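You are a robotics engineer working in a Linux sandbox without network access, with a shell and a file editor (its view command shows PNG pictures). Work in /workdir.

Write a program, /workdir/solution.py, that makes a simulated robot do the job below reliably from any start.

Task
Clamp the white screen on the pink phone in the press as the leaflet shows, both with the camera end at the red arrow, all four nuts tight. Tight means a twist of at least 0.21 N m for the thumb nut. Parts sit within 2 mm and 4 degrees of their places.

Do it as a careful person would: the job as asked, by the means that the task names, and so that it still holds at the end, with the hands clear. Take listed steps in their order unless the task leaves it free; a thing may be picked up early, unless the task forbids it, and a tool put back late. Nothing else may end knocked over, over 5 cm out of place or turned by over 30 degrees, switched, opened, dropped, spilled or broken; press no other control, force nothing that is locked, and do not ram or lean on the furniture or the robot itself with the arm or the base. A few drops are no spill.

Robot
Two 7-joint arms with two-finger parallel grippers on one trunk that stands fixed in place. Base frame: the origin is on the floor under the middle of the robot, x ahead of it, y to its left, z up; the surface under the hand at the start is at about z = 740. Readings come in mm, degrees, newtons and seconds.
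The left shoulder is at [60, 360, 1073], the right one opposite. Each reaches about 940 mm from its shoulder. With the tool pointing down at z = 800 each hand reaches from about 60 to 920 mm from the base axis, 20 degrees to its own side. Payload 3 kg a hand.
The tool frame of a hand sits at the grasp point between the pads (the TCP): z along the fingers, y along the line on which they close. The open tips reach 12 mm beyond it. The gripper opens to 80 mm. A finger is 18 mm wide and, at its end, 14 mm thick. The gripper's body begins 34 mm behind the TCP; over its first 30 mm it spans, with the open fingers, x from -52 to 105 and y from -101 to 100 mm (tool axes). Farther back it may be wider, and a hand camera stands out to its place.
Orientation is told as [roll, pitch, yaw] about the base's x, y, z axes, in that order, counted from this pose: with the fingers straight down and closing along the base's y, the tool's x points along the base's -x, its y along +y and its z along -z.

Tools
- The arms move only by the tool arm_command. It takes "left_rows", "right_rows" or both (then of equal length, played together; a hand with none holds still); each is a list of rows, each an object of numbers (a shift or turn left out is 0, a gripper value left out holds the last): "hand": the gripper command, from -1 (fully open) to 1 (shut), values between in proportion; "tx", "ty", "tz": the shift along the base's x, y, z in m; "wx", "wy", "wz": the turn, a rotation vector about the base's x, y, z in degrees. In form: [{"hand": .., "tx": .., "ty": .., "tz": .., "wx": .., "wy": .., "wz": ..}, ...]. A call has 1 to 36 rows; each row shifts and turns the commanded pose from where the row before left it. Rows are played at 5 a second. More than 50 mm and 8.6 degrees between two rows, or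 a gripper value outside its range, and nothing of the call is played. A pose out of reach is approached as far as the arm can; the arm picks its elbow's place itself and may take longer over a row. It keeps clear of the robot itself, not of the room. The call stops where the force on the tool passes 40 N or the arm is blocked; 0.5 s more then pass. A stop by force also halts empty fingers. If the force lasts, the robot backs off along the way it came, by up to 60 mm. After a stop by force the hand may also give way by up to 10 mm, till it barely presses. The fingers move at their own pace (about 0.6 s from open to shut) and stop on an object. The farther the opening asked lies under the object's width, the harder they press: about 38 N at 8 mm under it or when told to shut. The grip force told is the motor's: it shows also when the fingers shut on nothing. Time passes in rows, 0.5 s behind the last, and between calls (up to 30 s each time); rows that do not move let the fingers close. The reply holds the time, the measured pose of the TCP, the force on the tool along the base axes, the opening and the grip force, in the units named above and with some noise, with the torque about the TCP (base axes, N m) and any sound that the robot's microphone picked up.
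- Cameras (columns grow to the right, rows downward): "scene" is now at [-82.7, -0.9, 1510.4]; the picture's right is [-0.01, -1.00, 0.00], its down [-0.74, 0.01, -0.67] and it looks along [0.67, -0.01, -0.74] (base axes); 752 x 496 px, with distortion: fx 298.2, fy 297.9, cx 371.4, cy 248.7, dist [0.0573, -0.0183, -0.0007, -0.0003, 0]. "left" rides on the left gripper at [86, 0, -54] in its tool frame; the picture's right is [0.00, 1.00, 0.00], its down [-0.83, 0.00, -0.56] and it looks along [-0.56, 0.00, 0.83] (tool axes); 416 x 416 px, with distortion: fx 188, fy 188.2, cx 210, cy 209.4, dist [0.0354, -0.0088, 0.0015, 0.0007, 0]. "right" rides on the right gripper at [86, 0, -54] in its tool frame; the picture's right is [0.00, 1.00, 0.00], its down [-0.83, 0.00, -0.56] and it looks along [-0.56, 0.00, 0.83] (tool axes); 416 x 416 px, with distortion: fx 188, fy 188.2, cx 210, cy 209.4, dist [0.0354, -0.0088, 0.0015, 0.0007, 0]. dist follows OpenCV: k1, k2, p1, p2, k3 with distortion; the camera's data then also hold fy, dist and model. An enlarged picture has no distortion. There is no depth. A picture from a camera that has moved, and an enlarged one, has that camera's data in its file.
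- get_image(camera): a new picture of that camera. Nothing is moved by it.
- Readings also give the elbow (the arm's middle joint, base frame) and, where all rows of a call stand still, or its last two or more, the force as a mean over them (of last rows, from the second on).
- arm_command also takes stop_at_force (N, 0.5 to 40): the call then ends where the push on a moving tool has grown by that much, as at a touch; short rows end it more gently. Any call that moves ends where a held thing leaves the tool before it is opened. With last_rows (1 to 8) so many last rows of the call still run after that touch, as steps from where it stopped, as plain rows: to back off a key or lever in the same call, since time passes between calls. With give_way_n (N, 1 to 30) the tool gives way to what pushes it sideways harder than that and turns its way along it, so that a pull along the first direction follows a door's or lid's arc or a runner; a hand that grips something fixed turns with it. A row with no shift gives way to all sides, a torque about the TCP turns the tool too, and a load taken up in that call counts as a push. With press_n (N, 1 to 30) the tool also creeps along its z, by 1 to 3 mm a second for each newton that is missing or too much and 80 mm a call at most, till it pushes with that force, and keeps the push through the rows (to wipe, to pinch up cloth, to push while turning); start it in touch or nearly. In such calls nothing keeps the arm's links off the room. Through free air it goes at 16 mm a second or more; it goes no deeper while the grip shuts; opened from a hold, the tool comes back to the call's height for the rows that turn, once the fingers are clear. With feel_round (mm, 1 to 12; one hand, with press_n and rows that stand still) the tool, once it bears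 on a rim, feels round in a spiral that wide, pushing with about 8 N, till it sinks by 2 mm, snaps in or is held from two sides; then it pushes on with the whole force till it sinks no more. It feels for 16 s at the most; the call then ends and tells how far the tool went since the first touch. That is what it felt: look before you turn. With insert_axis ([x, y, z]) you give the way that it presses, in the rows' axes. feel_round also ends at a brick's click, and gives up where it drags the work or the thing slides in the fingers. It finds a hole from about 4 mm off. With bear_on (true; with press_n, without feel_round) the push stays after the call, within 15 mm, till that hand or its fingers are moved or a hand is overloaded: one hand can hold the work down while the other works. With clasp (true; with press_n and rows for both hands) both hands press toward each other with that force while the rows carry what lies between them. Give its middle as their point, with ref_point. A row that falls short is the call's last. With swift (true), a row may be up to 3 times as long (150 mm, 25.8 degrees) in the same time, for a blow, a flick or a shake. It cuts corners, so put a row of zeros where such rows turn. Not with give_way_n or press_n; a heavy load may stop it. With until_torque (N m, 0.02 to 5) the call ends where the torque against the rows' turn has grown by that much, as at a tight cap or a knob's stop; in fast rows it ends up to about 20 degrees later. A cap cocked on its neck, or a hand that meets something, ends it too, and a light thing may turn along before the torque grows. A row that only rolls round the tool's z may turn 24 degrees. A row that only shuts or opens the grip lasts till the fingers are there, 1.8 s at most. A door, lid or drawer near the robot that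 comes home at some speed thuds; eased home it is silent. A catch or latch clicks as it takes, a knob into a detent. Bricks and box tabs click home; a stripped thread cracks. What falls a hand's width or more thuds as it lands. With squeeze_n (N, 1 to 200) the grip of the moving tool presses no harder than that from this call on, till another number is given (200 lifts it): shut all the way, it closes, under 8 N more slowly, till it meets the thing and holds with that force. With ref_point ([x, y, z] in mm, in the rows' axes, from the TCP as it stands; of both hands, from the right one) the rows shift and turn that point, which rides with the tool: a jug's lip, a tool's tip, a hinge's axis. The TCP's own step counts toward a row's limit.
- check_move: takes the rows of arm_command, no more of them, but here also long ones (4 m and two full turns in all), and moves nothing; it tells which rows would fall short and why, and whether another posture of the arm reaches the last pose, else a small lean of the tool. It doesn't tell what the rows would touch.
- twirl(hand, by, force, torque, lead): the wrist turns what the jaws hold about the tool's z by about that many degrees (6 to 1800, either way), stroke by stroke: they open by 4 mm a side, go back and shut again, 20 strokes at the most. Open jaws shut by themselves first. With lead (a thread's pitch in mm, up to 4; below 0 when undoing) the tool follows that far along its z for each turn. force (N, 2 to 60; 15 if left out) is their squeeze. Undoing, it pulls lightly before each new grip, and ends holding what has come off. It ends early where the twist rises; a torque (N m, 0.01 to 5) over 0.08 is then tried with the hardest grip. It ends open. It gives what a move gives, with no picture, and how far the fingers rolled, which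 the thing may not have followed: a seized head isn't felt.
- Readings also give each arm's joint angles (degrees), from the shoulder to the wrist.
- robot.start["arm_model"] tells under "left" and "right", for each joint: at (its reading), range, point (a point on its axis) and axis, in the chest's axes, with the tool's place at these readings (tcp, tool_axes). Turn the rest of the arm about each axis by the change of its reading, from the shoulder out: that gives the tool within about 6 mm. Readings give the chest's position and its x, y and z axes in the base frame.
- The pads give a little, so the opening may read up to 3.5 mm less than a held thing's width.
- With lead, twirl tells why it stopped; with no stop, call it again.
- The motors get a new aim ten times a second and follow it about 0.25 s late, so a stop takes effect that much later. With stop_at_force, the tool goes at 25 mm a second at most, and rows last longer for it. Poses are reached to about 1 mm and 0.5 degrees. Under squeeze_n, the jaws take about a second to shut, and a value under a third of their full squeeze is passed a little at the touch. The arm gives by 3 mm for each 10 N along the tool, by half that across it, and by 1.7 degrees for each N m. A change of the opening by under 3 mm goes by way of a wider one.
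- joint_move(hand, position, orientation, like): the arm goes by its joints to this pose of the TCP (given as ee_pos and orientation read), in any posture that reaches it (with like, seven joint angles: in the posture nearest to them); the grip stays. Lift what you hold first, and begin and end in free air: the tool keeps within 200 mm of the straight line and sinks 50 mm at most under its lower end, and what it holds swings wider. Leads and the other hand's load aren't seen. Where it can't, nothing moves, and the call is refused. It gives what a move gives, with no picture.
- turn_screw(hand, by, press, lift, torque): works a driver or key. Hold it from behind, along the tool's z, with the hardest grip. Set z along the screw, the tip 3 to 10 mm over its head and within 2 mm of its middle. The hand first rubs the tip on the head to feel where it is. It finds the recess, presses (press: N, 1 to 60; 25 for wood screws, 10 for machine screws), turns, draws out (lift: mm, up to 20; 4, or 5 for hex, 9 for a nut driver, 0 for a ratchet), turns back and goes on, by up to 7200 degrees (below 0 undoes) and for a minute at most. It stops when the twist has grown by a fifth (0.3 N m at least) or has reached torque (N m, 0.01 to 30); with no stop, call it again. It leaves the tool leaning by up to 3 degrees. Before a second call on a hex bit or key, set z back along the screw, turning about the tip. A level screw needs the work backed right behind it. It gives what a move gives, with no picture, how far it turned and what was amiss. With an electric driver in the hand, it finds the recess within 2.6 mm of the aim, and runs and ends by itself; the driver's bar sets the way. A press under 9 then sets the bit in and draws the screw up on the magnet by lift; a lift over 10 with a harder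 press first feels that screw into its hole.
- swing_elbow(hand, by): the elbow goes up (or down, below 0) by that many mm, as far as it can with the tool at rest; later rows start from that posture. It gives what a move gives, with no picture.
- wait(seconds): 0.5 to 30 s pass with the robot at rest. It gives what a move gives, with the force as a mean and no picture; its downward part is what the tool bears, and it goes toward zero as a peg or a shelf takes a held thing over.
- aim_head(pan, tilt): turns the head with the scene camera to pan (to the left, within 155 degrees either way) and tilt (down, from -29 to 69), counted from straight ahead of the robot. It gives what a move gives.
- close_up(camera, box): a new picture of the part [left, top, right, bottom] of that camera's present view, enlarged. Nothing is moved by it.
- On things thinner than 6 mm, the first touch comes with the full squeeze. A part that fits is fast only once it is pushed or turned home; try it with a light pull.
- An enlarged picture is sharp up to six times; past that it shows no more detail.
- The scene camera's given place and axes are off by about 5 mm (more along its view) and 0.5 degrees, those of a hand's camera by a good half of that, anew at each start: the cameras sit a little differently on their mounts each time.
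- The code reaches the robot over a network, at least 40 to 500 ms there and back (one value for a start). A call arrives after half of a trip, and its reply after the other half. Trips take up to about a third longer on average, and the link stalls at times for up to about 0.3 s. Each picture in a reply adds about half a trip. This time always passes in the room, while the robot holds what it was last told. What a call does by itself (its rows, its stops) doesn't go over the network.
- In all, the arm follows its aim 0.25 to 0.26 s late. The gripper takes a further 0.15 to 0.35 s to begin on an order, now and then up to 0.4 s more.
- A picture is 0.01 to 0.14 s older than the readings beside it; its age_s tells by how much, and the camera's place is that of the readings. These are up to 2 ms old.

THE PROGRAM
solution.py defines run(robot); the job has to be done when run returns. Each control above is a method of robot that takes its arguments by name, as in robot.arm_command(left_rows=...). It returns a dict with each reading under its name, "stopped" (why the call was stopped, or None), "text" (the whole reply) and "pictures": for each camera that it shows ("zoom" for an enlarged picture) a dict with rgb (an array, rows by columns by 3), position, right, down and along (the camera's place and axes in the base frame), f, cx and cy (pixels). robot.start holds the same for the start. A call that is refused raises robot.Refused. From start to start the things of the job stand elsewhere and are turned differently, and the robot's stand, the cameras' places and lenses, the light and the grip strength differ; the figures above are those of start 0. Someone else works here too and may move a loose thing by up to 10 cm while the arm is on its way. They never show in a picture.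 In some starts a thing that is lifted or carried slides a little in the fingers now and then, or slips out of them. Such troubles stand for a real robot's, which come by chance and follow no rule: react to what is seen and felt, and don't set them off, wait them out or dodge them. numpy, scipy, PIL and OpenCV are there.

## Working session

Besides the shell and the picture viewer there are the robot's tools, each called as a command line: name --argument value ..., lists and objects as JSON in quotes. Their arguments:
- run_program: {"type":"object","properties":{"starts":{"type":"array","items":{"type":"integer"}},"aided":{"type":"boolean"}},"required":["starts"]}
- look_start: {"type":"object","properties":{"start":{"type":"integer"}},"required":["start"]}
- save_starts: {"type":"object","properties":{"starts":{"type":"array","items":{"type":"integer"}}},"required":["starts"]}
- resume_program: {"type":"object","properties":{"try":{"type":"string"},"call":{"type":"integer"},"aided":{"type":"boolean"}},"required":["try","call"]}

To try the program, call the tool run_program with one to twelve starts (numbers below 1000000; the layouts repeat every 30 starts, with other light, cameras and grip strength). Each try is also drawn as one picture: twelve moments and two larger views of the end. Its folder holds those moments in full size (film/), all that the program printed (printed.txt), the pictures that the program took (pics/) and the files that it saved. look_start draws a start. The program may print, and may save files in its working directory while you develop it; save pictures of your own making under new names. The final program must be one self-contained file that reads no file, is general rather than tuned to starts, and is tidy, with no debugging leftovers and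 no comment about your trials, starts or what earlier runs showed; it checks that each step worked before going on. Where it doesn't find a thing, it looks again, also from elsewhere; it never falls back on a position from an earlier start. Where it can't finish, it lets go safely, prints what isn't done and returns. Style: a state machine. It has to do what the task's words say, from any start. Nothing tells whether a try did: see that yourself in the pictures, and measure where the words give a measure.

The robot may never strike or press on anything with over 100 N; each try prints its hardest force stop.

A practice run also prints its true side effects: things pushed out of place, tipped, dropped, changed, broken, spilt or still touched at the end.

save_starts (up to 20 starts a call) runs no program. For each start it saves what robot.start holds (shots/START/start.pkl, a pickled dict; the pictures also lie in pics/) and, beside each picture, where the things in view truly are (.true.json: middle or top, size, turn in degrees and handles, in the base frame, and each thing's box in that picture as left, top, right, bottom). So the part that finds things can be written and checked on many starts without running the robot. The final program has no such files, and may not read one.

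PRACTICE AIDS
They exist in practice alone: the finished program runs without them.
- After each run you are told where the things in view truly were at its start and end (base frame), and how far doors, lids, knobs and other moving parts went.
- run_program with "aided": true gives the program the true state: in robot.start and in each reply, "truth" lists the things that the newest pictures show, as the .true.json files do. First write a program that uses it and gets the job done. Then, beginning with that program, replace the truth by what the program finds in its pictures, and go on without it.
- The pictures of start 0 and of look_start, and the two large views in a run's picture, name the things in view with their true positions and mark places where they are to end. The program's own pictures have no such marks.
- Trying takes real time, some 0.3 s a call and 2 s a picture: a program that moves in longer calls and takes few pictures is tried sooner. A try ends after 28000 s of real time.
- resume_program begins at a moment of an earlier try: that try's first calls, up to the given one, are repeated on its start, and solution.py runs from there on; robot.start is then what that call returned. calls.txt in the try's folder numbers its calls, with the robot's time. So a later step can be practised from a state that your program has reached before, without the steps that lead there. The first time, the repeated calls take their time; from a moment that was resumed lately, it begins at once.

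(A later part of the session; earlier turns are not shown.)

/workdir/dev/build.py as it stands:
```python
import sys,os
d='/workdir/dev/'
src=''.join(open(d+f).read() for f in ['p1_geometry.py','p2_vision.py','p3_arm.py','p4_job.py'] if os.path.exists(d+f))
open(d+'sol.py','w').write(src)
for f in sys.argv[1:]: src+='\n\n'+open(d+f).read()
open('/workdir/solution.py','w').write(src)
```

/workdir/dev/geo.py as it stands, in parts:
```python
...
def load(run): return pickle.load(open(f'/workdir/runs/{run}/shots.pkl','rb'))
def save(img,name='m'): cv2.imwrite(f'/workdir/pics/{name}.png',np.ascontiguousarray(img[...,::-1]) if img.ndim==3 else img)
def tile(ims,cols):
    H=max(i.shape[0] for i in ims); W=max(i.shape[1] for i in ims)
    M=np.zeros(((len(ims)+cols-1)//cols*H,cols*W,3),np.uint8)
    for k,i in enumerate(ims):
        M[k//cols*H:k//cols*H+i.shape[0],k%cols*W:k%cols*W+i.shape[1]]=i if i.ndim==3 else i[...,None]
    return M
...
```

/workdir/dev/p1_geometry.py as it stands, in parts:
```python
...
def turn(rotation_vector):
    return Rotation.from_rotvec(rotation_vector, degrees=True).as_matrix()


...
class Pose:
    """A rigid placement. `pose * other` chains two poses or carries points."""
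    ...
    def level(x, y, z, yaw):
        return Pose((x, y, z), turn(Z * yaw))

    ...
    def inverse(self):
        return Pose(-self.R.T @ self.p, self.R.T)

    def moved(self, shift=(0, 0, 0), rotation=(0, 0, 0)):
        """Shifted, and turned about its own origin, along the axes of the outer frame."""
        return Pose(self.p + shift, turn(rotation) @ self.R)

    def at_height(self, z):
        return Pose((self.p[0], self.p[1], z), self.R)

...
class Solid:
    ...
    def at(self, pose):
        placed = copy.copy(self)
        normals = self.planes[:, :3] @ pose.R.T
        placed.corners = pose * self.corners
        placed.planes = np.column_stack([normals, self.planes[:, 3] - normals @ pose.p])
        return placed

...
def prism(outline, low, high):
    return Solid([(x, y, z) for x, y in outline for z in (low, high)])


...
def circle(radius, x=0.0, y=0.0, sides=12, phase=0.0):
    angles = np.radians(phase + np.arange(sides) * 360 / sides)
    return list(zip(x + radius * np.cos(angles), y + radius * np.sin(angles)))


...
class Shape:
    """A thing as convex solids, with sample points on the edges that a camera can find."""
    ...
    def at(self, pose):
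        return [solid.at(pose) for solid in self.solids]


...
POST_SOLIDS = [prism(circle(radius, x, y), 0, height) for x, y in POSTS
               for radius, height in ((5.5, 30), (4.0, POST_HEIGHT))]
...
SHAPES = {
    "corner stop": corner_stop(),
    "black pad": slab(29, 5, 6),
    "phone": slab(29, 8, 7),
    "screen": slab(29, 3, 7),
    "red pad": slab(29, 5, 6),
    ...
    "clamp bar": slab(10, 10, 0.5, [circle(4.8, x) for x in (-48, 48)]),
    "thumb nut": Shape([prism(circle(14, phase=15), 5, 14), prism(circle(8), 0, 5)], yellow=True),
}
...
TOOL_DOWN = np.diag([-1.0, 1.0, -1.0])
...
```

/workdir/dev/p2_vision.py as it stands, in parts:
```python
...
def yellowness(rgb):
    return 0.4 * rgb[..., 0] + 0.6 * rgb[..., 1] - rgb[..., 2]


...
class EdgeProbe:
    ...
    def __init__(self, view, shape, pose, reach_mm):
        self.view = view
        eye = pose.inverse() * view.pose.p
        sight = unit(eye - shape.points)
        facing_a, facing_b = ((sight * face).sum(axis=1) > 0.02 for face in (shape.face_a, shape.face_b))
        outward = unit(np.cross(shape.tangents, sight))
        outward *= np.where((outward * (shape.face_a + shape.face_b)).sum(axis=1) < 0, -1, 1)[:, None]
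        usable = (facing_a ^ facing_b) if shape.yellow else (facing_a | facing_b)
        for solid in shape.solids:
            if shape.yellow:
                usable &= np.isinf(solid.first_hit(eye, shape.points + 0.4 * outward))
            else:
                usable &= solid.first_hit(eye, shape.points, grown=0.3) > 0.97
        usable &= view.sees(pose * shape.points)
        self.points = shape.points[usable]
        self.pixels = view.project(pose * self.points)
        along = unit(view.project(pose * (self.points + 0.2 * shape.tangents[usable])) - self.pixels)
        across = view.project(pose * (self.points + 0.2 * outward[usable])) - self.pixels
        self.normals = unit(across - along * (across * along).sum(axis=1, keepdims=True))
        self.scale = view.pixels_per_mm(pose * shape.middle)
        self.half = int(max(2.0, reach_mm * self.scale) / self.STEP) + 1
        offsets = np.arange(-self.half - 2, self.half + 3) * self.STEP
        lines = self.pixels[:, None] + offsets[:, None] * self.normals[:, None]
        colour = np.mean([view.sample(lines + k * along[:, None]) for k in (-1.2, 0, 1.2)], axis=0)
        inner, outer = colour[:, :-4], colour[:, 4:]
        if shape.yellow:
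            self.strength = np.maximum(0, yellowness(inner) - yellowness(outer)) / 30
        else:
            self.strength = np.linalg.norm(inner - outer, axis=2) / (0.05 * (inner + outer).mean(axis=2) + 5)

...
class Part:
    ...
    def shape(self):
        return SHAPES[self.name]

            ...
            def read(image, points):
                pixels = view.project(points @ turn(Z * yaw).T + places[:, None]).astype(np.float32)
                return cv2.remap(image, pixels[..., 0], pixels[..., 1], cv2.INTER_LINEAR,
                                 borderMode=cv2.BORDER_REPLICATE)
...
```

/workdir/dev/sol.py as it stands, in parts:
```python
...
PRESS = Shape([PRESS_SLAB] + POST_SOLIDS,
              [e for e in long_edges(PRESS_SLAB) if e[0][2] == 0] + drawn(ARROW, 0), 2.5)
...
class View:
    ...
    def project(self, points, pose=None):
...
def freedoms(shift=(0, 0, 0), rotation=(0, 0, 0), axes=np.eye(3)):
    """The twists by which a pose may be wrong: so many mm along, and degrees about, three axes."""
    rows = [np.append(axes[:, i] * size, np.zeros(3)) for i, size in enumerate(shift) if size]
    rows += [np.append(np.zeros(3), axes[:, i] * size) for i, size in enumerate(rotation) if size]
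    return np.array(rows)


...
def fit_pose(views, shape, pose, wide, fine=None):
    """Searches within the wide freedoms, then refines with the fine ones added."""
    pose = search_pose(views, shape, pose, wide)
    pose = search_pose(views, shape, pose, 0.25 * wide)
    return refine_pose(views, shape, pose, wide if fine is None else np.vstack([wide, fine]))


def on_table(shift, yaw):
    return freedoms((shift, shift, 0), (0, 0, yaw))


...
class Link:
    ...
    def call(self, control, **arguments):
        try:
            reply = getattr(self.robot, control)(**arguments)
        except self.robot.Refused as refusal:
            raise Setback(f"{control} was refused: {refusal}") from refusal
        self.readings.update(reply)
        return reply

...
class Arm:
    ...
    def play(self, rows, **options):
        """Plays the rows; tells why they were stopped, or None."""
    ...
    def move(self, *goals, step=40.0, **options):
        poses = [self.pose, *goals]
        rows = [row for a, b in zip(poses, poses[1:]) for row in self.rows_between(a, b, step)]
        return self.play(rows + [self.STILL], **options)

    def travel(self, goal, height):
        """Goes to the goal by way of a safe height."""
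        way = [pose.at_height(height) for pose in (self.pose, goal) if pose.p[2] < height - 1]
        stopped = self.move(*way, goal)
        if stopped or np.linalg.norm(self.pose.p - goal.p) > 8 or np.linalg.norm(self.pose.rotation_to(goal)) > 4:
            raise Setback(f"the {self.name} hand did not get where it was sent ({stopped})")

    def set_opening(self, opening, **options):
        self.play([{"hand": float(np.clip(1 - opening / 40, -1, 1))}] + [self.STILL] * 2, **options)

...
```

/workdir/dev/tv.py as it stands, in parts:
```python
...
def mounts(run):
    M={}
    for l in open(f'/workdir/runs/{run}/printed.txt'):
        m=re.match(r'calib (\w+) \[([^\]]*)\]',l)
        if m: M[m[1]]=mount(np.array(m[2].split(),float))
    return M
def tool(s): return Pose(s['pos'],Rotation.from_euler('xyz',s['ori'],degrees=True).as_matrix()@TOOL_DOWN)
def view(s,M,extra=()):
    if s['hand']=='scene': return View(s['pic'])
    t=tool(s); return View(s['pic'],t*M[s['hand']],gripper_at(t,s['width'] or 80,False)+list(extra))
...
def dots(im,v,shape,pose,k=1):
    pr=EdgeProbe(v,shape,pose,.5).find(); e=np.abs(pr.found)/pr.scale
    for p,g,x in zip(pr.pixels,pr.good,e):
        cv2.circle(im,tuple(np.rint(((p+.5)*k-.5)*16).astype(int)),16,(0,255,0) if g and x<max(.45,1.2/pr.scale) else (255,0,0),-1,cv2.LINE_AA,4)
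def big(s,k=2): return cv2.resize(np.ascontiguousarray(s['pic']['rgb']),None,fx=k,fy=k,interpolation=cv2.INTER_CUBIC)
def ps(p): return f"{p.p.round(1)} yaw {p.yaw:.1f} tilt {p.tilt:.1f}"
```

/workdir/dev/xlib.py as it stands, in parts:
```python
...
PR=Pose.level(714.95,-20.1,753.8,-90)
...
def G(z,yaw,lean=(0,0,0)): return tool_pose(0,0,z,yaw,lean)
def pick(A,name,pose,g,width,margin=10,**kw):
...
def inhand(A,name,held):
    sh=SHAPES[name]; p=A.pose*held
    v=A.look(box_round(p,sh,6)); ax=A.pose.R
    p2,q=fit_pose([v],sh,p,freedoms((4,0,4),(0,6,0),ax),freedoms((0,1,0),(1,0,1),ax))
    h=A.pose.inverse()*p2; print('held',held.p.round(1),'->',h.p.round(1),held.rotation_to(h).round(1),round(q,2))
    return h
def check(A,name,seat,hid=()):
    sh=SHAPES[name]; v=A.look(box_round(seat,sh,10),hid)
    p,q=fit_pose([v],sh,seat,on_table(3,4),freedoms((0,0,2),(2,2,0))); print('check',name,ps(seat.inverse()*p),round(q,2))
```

View /workdir/pics/m.png

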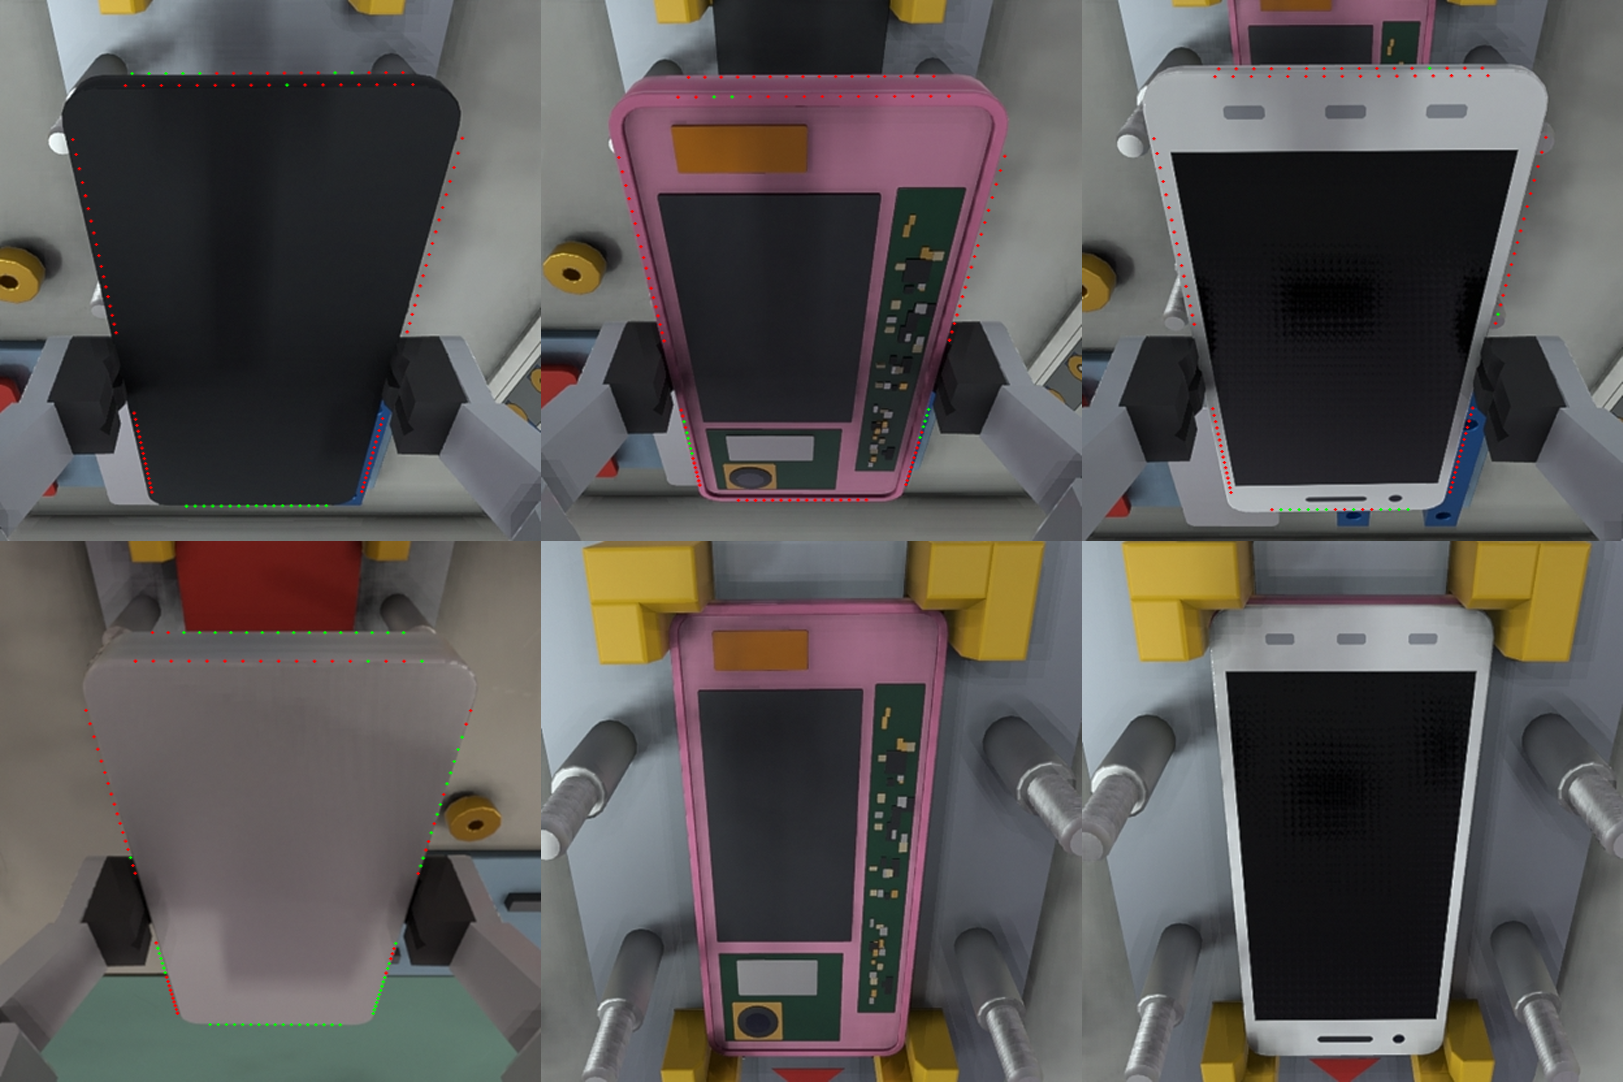

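```bash
cd /workdir; cut -c1-170 runs/013_start0/printed.txt | sed -n 1,48p | grep -v "^  \[shot"; cd dev; python3 -c "
import geo
S=geo.load('013_start0')
geo.save(geo.tile([S[i]['pic']['rgb'] for i in (0,1,2,3,6,7,9,10)],4))
"
```

```text
[ 729. -222.  768.] yaw -91.0 tilt 180.0 [ 0.  0. -1.]
   arm_c r  270.5 [714.8, -21.1, 860.4] [-0.6, -0.1, 90.1] F [0.1, -0.2, 0.3] Tz 0.02 w 29.8 0.1 j7 -61.4  
   arm_c r  272.6 [729.7, -224.5, 855.3] [0.2, -0.1, 88.9] F [0.8, -0.5, -0.8] Tz 0.03 w 29.8 0.0 j7 -77.6  
clamp bar seen [ 728.5 -221.   754.2] yaw -90.4 tilt 0.0 0.86
   arm_c r  274.2 [728.0, -219.5, 791.7] [-0.2, 0.0, 89.8] F [-1.0, 0.5, 0.3] Tz -0.03 w 29.8 0.0 j7 -77.7  
   arm_c r {'stop_at_force': 8} 276.0 [728.6, -221.7, 769.1] [0.2, 0.0, 89.4] F [-0.8, 0.5, -0.4] Tz 0.0 w 29.8 0.0 j7 -77.5  
   arm_c r  277.5 [728.6, -221.6, 769.1] [0.2, 0.0, 89.4] F [-0.9, 0.6, 0.7] Tz -0.03 w 18.9 37.8 j7 -77.5  
   arm_c r  278.5 [728.6, -221.6, 769.1] [0.2, 0.0, 89.4] F [0.4, -0.2, -0.2] Tz -0.01 w 18.9 38.0 j7 -77.5  
   arm_c r  279.7 [728.6, -220.5, 779.0] [0.2, 0.0, 89.4] F [0.2, 0.1, -1.1] Tz -0.02 w 18.9 38.5 j7 -77.4  
   arm_c r  281.1 [729.2, -221.4, 861.4] [0.2, 0.0, 89.4] F [-0.5, -0.4, -1.2] Tz -0.03 w 18.9 38.4 j7 -78.2  
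   arm_c r  284.4 [715.0, 9.6, 863.4] [0.0, 0.5, 179.9] F [0.5, 0.0, -0.5] Tz -0.01 w 18.9 37.9 j7 -142.4  
held [ 0.   0.  13.5] -> [-0.8  0.3 14.8] [-0.1 -0.4 -0.1] 0.9
   arm_c r  285.7 [715.4, 10.9, 840.8] [0.0, 0.0, 179.8] F [-0.1, 0.0, -1.2] Tz -0.01 w 18.9 38.6 j7 -142.3  
   arm_c r {'stop_at_force': 8} 287.1 [715.3, 10.6, 827.3] [0.0, 0.5, -179.7] F [-0.4, 0.1, -0.7] Tz -0.01 w 18.9 37.6 j7 -142.4  
above [-0.3  0.4 27.7] yaw 0.4 tilt 0.1
   arm_c r {'stop_at_force': 5} 289.7 [715.6, 10.2, 819.1] [-0.4, 0.5, 179.9] F [-0.2, 0.8, 0.0] Tz 0.0 w 18.9 38.3 j7 -142.2  
entered [-0.   0.1 19.5] yaw 0.0 tilt 0.3
   arm_c r {'stop_at_force': 8} 291.9 [715.9, 10.7, 799.7] [-0.4, 0.2, -180.0] F [-0.4, -0.3, 2.0] Tz 0.03 w 18.9 37.8 j7 -142.3  
seated [0.2 0.6 0.1] yaw 0.1 tilt 0.4
   arm_c r  293.4 [715.9, 10.7, 798.0] [-0.4, 0.3, 179.5] F [0.1, -0.3, -0.2] Tz 0.0 w 28.1 0.0 j7 -141.8  
   arm_c r  295.0 [714.5, 10.7, 827.5] [-0.4, 0.2, 179.5] F [0.6, 0.3, -0.5] Tz 0.03 w 28.1 0.1 j7 -141.8  
   arm_c r  296.0 [715.1, 12.3, 864.7] [-0.4, 0.3, 179.5] F [0.3, -0.3, -0.3] Tz 0.02 w 28.1 0.0 j7 -141.9  
check clamp bar [ 0.7  1.3 -0.1] yaw -0.2 tilt 4.8 0.96
[ 784.  -222.   768.5] yaw -91.0 tilt 165.0 [-0.25877963  0.00451702 -0.96592583]
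   arm_c r  298.0 [715.0, 12.3, 864.3] [-0.4, 0.2, 179.5] F [0.4, 0.1, -0.7] Tz -0.01 w 30.2 0.0 j7 -141.9  
   arm_c r  301.8 [784.0, -223.8, 856.4] [15.4, 0.3, 89.3] F [-0.6, 0.2, 1.0] Tz -0.02 w 30.2 0.1 j7 -79.3  
clamp bar seen [ 783.5 -221.7  754.2] yaw -90.3 tilt 0.0 0.87
   arm_c r  303.4 [783.6, -220.8, 793.0] [14.9, -0.2, 89.8] F [-0.4, -0.7, 0.3] Tz 0.01 w 30.2 0.1 j7 -79.9  
   arm_c r {'stop_at_force': 8} 304.6 [784.0, -221.3, 786.5] [14.7, -0.1, 89.8] F [0.0, -0.6, -1.0] Tz -0.01 w 30.2 0.1 j7 -79.9 stopped in row 3 (right hand): the force 
   arm_c r  306.2 [783.4, -221.5, 786.6] [14.7, -0.2, 89.8] F [-0.1, -0.2, -1.2] Tz 0.0 w 0.2 27.4 j7 -79.9  
   arm_c r  307.2 [783.4, -221.5, 786.6] [14.7, -0.2, 89.8] F [0.3, 0.2, -0.1] Tz 0.01 w 0.2 27.3 j7 -79.9  
   arm_c r  308.4 [783.6, -221.2, 796.6] [14.7, -0.2, 89.8] F [-0.6, 0.0, -1.2] Tz 0.04 w 0.2 27.6 j7 -79.8  
   arm_c r  309.5 [784.3, -221.2, 859.7] [14.6, -0.2, 89.8] F [0.8, -0.1, 0.7] Tz 0.0 w 0.2 27.9 j7 -79.6  
   arm_c r  313.3 [713.6, -49.6, 865.6] [0.5, 0.1, 179.7] F [0.2, -0.1, 0.5] Tz -0.02 w 0.2 27.7 j7 -144.8  
held [ 0.   0.  13.5] -> [ 1.1  0.1 15.2] [-0.7 -0.3 -1.4] 0.22
   arm_c r  314.5 [714.0, -50.1, 842.5] [-0.9, 0.1, 178.5] F [0.5, -0.1, -0.6] Tz -0.01 w 0.2 27.5 j7 -144.1  
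   arm_c r {'stop_at_force': 8} 316.1 [713.2, -51.4, 826.7] [-0.9, 0.2, 178.6] F [0.3, -0.7, 0.3] Tz 0.01 w 0.2 27.6 j7 -144.0  
above [-0.6 -1.2 26.7] yaw -0.0 tilt 0.2
   arm_c r {'stop_at_force': 5} 318.5 [714.1, -49.1, 817.6] [-0.9, 0.6, 178.6] F [-0.4, 0.6, 0.3] Tz -0.02 w 0.2 27.8 j7 -143.6  
entered [ 0.5  1.1 17.6] yaw -0.0 tilt 0.4
   arm_c r {'stop_at_force': 8} 320.6 [713.1, -50.2, 799.9] [-0.4, 0.1, 178.6] F [0.5, 1.0, -1.1] Tz 0.03 w 0.2 28.0 j7 -143.4  
seated [-0.7 -0.1 -0.1] yaw -0.0 tilt 0.4
   arm_c r  322.4 [713.1, -50.2, 799.9] [-0.4, 0.1, 178.6] F [0.2, 1.6, 0.1] Tz 0.02 w 28.0 0.0 j7 -143.4  
```

View /workdir/pics/m.png

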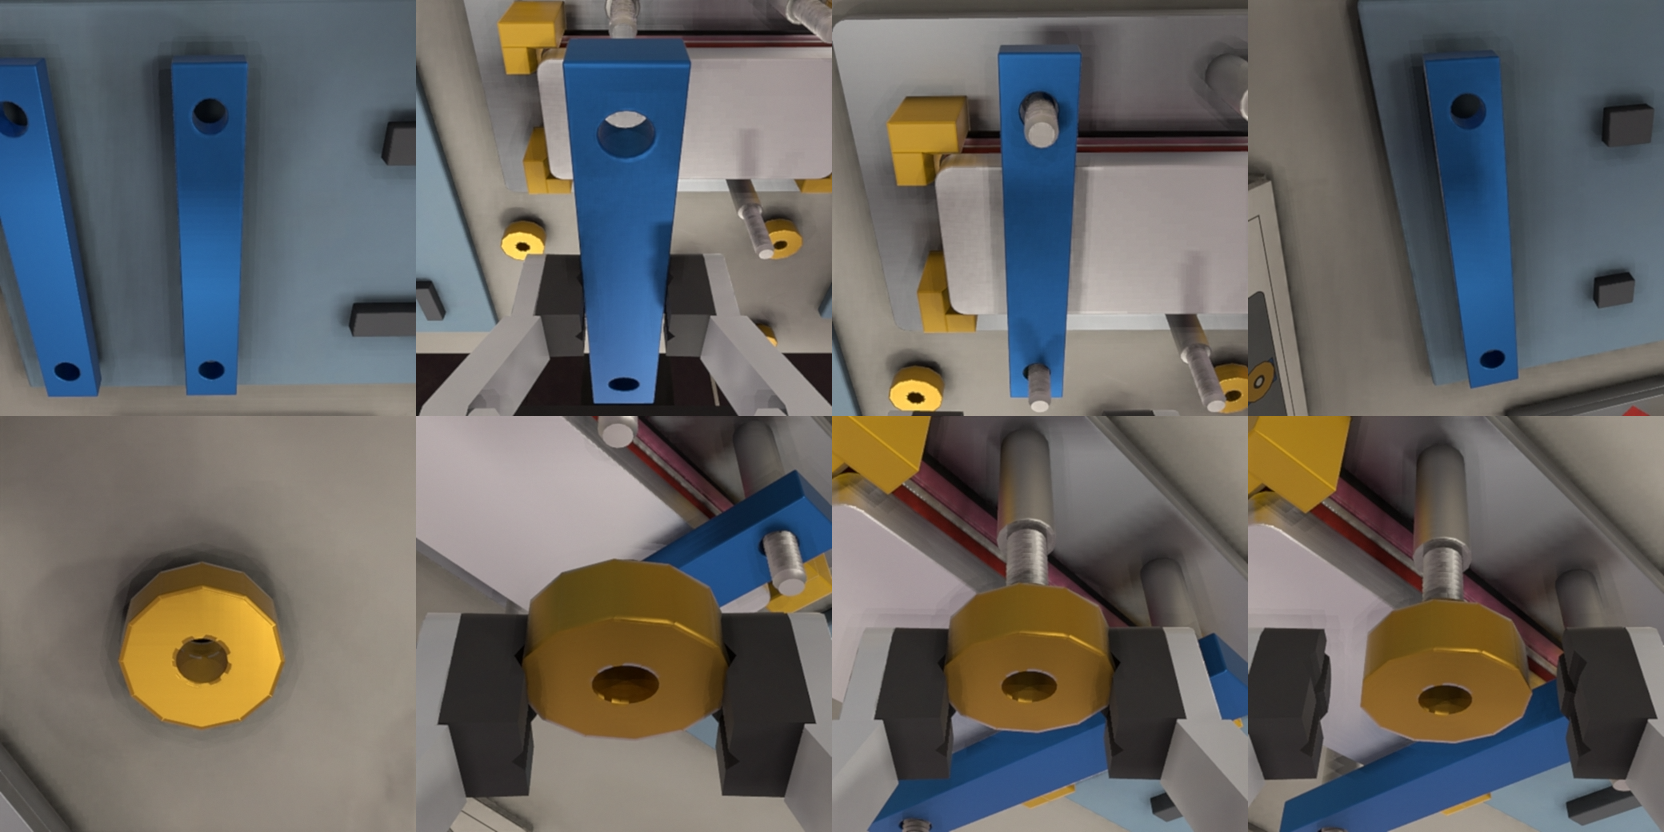

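```bash
cd /workdir/dev; sed -n '168,172p;188,194p' ../runs/013_start0/calls.txt | cut -c1-130; sed -i 's/circle(14, phase=15)/circle(14)/' p1_geometry.py; python3 build.py; cat > /tmp/b.py <<'E'
import sys; sys.path.insert(0,'/workdir/dev')
from tv import *
S=geo.load('013_start0'); M=mounts('009_start0'); sh=SHAPES['thumb nut']
ims=[]
S0=geo.load('010_start0')[0]
for s,pose in ((S[6],Pose.level(604,-89,740,-59)),(S0,Pose.level(561,-33,740,164)),(S[7],tool(S[7])*Pose((3,0,16.4),turn(Z*15)@TOOL_DOWN))):
    v=view(s,M); im=big(s,1.3); 
    p,q=fit_pose([v],sh,pose,on_table(5,15),freedoms((0,0,1))); print(ps(p),q)
    dots(im,v,sh,p,1.3); ims.append(im)
geo.save(geo.tile(ims,3))
E
python3 /tmp/b.py
```

```text
168 266.4 s arm_command
169 268.5 s arm_command
170 268.6 s get_image
171 268.7 s get_image
172 268.8 s get_image
188 293.4 s arm_command
189 295.0 s arm_command
190 296.0 s arm_command
191 296.1 s close_up
192 298.0 s arm_command
193 301.8 s arm_command
194 301.9 s close_up
[604.9 -88.3 737.7] yaw -58.3 tilt 0.0 0.7333333333333333
[562.3 -32.4 740. ] yaw 164.0 tilt 0.0 0.0
[666.2 -49.2 847.5] yaw 25.6 tilt 0.1 1.0
```

View /workdir/pics/m.png

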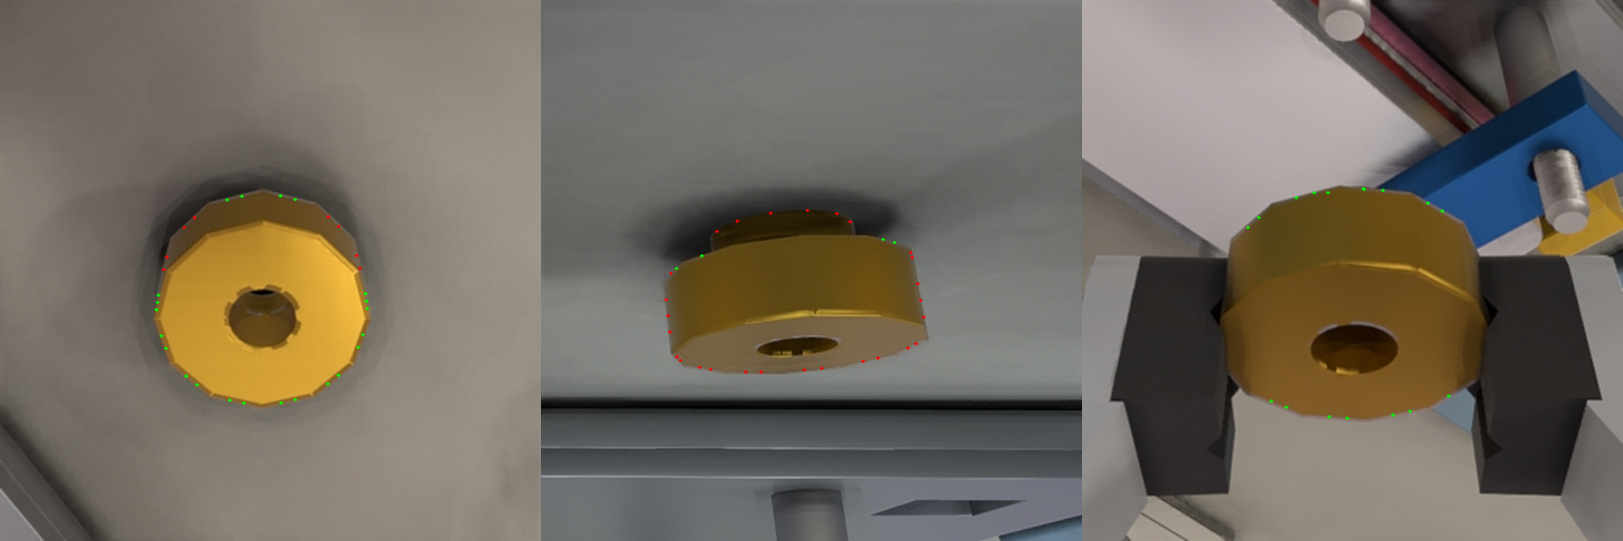

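```bash
cd /workdir/dev; python3 - <<'E'
s=open('p1_geometry.py').read()
s=s.replace("Shape([prism(circle(14), 5, 14), prism(circle(8), 0, 5)], yellow=True)","Shape([prism(circle(13.8), 5, 14), prism(circle(8), 0, 5)], spacing=1.2, yellow=True)")
open('p1_geometry.py','w').write(s)
s=open('p2_vision.py').read()
s=s.replace('''        if shape.yellow:
            self.strength = np.maximum(0, yellowness(inner) - yellowness(outer)) / 30
        else:
            self.strength = np.linalg.norm(inner - outer, axis=2) / (0.05 * (inner + outer).mean(axis=2) + 5)
''','''        step = yellowness(inner - outer).clip(0) if shape.yellow else np.linalg.norm(inner - outer, axis=2)
        self.strength = step / (0.05 * (inner + outer).mean(axis=2) + 5)
''')
open('p2_vision.py','w').write(s)
E
python3 build.py; python3 /tmp/b.py
cat > x4.py <<'E'
def explore(robot,link,L,R):
    L.parked=True
    hid=[s.at(PR) for s in POST_SOLIDS]
    A=R; name='clamp bar'
    for (x,y,yaw),u,roll in [((784,-222,-91),30,15)]:
        seat=PR*Pose.level(u,0,31,90)
        P=Pose.level(x,y,755,yaw)
        g=G(13.5 if roll else 13,180,(roll,0,0))
        held=pick(A,name,P,g,20)
        held=G(13.5,180).inverse()
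        A.travel((seat*held.inverse()).at_height(865),865)
        held=inhand(A,name,held)
        t=seat*held.inverse(); rim=24
        A.move(t.moved((0,0,rim+18))); A.move(t.moved((0,0,rim+3)),step=5,stop_at_force=8)
        print('above',ps(seat.inverse()*A.pose*held))
        A.move(t.moved((0,0,rim-5)),step=1,stop_at_force=5)
        print('entered',ps(seat.inverse()*A.pose*held))
        A.move(t.moved((0,0,-1)),step=3,stop_at_force=8)
        print('seated',ps(seat.inverse()*A.pose*held))
        A.set_opening(28); A.move(A.pose.moved((0,0,rim+5)),step=8); A.move(A.pose.at_height(865))
        check(A,name,seat,hid)
    name='thumb nut'
    for (x,y,yaw),gy,(u,v) in [((604,-89,-59),135,(30,-48))]:
        seat=PR*Pose((u,v,41))
        held=pick(A,name,Pose.level(x,y,740,yaw),G(14.5,gy),27)
        held.p[1]=0
        seat=Pose.level(*seat.p,(A.pose*held).yaw)
        A.travel((seat*held.inverse()).at_height(865),865)
        held=inhand(A,name,held)
        t=seat*held.inverse(); rim=14
        A.move(t.moved((0,0,rim+18))); A.move(t.moved((0,0,rim+3)),step=5,stop_at_force=8)
        A.play([A.STILL]*10,press_n=5,feel_round=3)
        print('on',ps(seat.inverse()*A.pose*held))
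        for k in range(3):
            r=link.call('twirl',hand='right',by=1080,lead=1.25)
            print('tw',ps(seat.inverse()*A.pose*held),r['text'].split('\n')[-4:])
            check(A,name,A.pose*held)
            if r['stopped']: break
        r=link.call('twirl',hand='right',by=360,lead=1.25,torque=0.3)
        print('tw',ps(seat.inverse()*A.pose*held),r['text'].split('\n')[-4:])
        check(A,name,A.pose*held)
E
python3 build.py dbg.py xlib.py x4.py
```

```text
[604.3 -89.4 740. ] yaw -58.4 tilt 0.0 0.8793103448275862
[560.5 -33.1 740.5] yaw 162.4 tilt 0.0 0.9464285714285714
[665.8 -49.6 847.9] yaw 25.0 tilt 0.1 1.0
```

resume_program --try "013_start0" --call 191 --aided true

```text
start 0: the program ran to its end; ended at 594 s after 44 calls; force stops 0; side effects: none; picture: runs/014_start0/film.png
truly, at the start (base frame, mm): corner stop middle [532.0, 54.0, 755.0], turned 84.0 degrees; corner stop middle [551.0, -94.0, 755.0], turned -130.0 degrees; corner stop middle [461.0, 97.0, 755.0], turned 145.0 degrees; corner stop middle [512.0, 1.0, 755.0], turned 175.0 degrees; black rubber pad middle [540.0, 185.0, 757.0], turned -90.0 degrees; pink phone body middle [640.0, 185.0, 759.0], turned -90.0 degrees; white phone screen middle [740.0, 185.0, 756.0], turned -90.0 degrees; red rubber pad middle [559.0, -220.0, 757.0], turned -91.0 degrees; pressure plate middle [654.0, -221.0, 760.0], turned -91.0 degrees; clamp bar middle [729.0, -222.0, 760.0], turned -91.0 degrees; clamp bar middle [784.0, -222.0, 760.0], turned -91.0 degrees; thumb nut middle [603.0, 73.0, 747.0], turned 0.0 degrees; thumb nut middle [561.0, -33.0, 747.0], turned 164.0 degrees; thumb nut middle [482.0, -101.0, 747.0], turned 77.0 degrees; thumb nut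 middle [604.0, -89.0, 747.0], turned -59.0 degrees; phone parts board middle [640.0, 185.0, 747.0], turned -90.0 degrees
truly, at the end (base frame, mm): corner stop middle [746.0, 44.0, 764.0], turned -1.0 degrees; corner stop middle [745.0, -85.0, 764.0], turned -90.0 degrees; corner stop middle [683.0, -84.0, 764.0], turned 180.0 degrees; corner stop middle [683.0, 44.0, 764.0], turned 90.0 degrees; black rubber pad middle [714.0, -20.0, 756.0], turned -91.0 degrees; pink phone body middle [714.0, -20.0, 763.0], turned -90.0 degrees; white phone screen middle [714.0, -20.0, 768.0], turned -90.0 degrees; red rubber pad middle [715.0, -21.0, 772.0], turned -90.0 degrees; pressure plate middle [715.0, -21.0, 779.0], turned -90.0 degrees; clamp bar middle [715.0, 10.0, 790.0], turned -1.0 degrees; clamp bar middle [714.0, -51.0, 790.0], turned 0.0 degrees; thumb nut middle [603.0, 73.0, 747.0], turned 0.0 degrees; thumb nut middle [561.0, -33.0, 747.0], turned 164.0 degrees; thumb nut middle [482.0, -101.0, 747.0], turned 77.0 degrees; thumb nut middle [666.0, -50.0, 802.0], turned -81.0 degrees; press base middle [714.0, -20.0, 775.0], turned -90.0 degrees
29.2] [-0.6, 0.0, 76.1] F [-0.7, 0.3, -0.7] Tz -0.01 w 27.0 38.0 j7 -47.2  
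   arm_c r {'press_n': 5, 'feel_round': 3} 347.5 [667.5, -47.9, 818.5] [-0.2, 0.0, 76.2] F [-0.7, -0.3, 0.4] Tz 0.04 w 27.0 38.5 j7 -47.2 stopped in row 10 (right hand): it sank and bears again, or is held from two sides; the commanded pose is now the measured one ['the right tool went since the first touch: [-0.8, 0.1, -5.9]', 'stopped in row 10 (right hand): it sank and bears again, or is held from two sides; the commanded pose is now the measured one']
on [-0.2 -0.2  7.8] yaw 0.0 tilt 0.3
   twirl r {'by': 1080, 'lead': 1.25} 413.1 [667.1, -50.0, 815.2] [-0.5, 0.1, -94.3] F [-0.1, -0.4, -0.4] Tz 0.02 w 42.8 0.0 j7 110.6  ['fingers rolled: 1070.0', 'strokes: 7']
tw [-1.8  1.7  4.5] yaw -170.5 tilt 0.1 ['chest axes: [[1.0, 0.0, 0.0], [0.0, 1.0, 0.0], [0.0, 0.0, 1.0]]', 'head pan, tilt: [-0.6, 47.8]', 'fingers rolled: 1070.0', 'strokes: 7']
  [shot 5]
check thumb nut [-1.4  1.3  0.2] yaw 0.0 tilt 0.4 0.85
   twirl r {'by': 1080, 'lead': 1.25} 477.5 [666.7, -50.5, 813.0] [-0.6, 0.7, -95.4] F [-0.7, 0.8, -0.3] Tz 0.0 w 42.2 0.0 j7 112.1  ['fingers rolled: 900.0', 'strokes: 6']
tw [-1.7  1.2  2.4] yaw -171.6 tilt 0.7 ['chest axes: [[1.0, 0.0, 0.0], [0.0, 1.0, 0.0], [0.0, 0.0, 1.0]]', 'head pan, tilt: [-0.6, 47.8]', 'fingers rolled: 900.0', 'strokes: 6']
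  [shot 6]
check thumb nut [-1.2  1.1 -0.7] yaw 2.3 tilt 0.2 0.83
   twirl r {'by': 1080, 'lead': 1.25} 528.5 [666.5, -50.5, 813.1] [0.0, -0.7, 77.5] F [-0.7, 0.4, 0.7] Tz 0.02 w 43.2 0.1 j7 -40.9 it turns too hard, or the strokes slip, at about 0.46 N m ['fingers rolled: 249.0', 'strokes: 6', 'stopped: it turns too hard, or the strokes slip, at about 0.46 N m']
tw [ 1.4 -2.3  2.4] yaw 1.3 tilt 0.8 ['head pan, tilt: [-0.6, 47.8]', 'fingers rolled: 249.0', 'strokes: 6', 'stopped: it turns too hard, or the strokes slip, at about 0.46 N m']
  [shot 7]
check thumb nut [-1.3  1.2 -1.5] yaw 7.6 tilt 0.4 0.88
   twirl r {'by': 360, 'lead': 1.25, 'torque': 0.3} 594.0 [666.8, -50.4, 812.5] [-0.3, -0.7, 166.3] F [-0.8, 0.1, -0.1] Tz -0.01 w 40.5 0.2 j7 -121.3 the twist at the wrist rose to the torque asked for ['fingers rolled: 322.0', 'strokes: 8', 'stopped: the twist at the wrist rose to the torque asked for']
tw [1.8 1.  1.8] yaw 90.1 tilt 0.7 ['head pan, tilt: [-0.6, 47.8]', 'fingers rolled: 322.0', 'strokes: 8', 'stopped: the twist at the wrist rose to the torque asked for']
  [shot 8]
check thumb nut [-2.1  2.  -1.4] yaw 6.9 tilt 0.8 0.87
```

```bash
cd /workdir/dev
ls -la --time-style=full-iso ../runs/014_start0 ../runs/011_start0 | grep -E "calls|solution|printed|film"; cat > /tmp/b.py <<'E'
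import sys; sys.path.insert(0,'/workdir/dev')
from tv import *
S=geo.load('011_start0'); M=mounts('009_start0')
ims=[]
for i,name,p in ((15,'phone',(639.6,184.9,755,-90.1)),(18,'screen',(739.7,184.4,755,-90))):
    v=view(S[i],M); P=Pose.level(*p); h=SHAPES[name].high[2]
    x,y=np.meshgrid(np.arange(-70,70,.2),np.arange(35,-35,-.2))
    px=v.project(P*np.stack([x,y,0*x+h],-1)).astype(np.float32)
    ims.append(cv2.remap(np.ascontiguousarray(S[i]['pic']['rgb']),px[...,0],px[...,1],cv2.INTER_CUBIC))
geo.save(geo.tile(ims,2))
PR=Pose.level(714.95,-20.1,753.8,-90)
for run,idx in (('009_start0',(0,1,2,3,4,5,6,7,8,9)),):
    S=geo.load(run)
    for i in idx:
        v=view(S[i],M); p,q=fit_pose([v],PRESS,PR,on_table(3,1)); print(i,ps(PR.inverse()*p),round(q,2))
E
python3 /tmp/b.py
```

```text
-rw-r--r--  1 agent agent     3822 1970-01-01 00:00:00.000000000 +0000 calls.txt
drwxr-xr-x  2 agent agent     4096 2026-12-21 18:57:21.825984865 +0000 film
-rw-r--r--  1 agent agent  1317191 1970-01-01 00:00:00.000000000 +0000 film.png
-rw-r--r--  1 agent agent    20113 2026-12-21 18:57:05.229984169 +0000 printed.txt
-rw-r--r--  1 agent agent    45666 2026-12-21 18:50:48.433968377 +0000 solution.py
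-rw-r--r--  1 agent agent    5313 1970-01-01 00:00:00.000000000 +0000 calls.txt
drwxr-xr-x  2 agent agent    4096 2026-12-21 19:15:17.498029949 +0000 film
-rw-r--r--  1 agent agent 1160022 1970-01-01 00:00:00.000000000 +0000 film.png
-rw-r--r--  1 agent agent    5981 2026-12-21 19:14:55.878029043 +0000 printed.txt
-rw-r--r--  1 agent agent   46037 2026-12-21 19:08:22.340083995 +0000 solution.py
0 [-0.1 -0.1  0. ] yaw -0.1 tilt 0.0 0.79
1 [ 0.2 -0.   0. ] yaw -0.3 tilt 0.0 0.94
2 [0.1 0.1 0. ] yaw -0.1 tilt 0.0 0.96
3 [ 0.3 -0.1  0. ] yaw -0.1 tilt 0.0 0.96
4 [ 0.6 -0.1  0. ] yaw -0.0 tilt 0.0 0.91
5 [ 0.2 -0.1  0. ] yaw -0.2 tilt 0.0 0.8
6 [-0.1 -0.   0. ] yaw 0.1 tilt 0.0 0.95
7 [-0.5 -0.1  0. ] yaw 0.1 tilt 0.0 1.0
8 [0.1 0.3 0. ] yaw 0.1 tilt 0.0 0.76
9 [-0.2 -0.1  0. ] yaw 0.1 tilt 0.0 0.94
```

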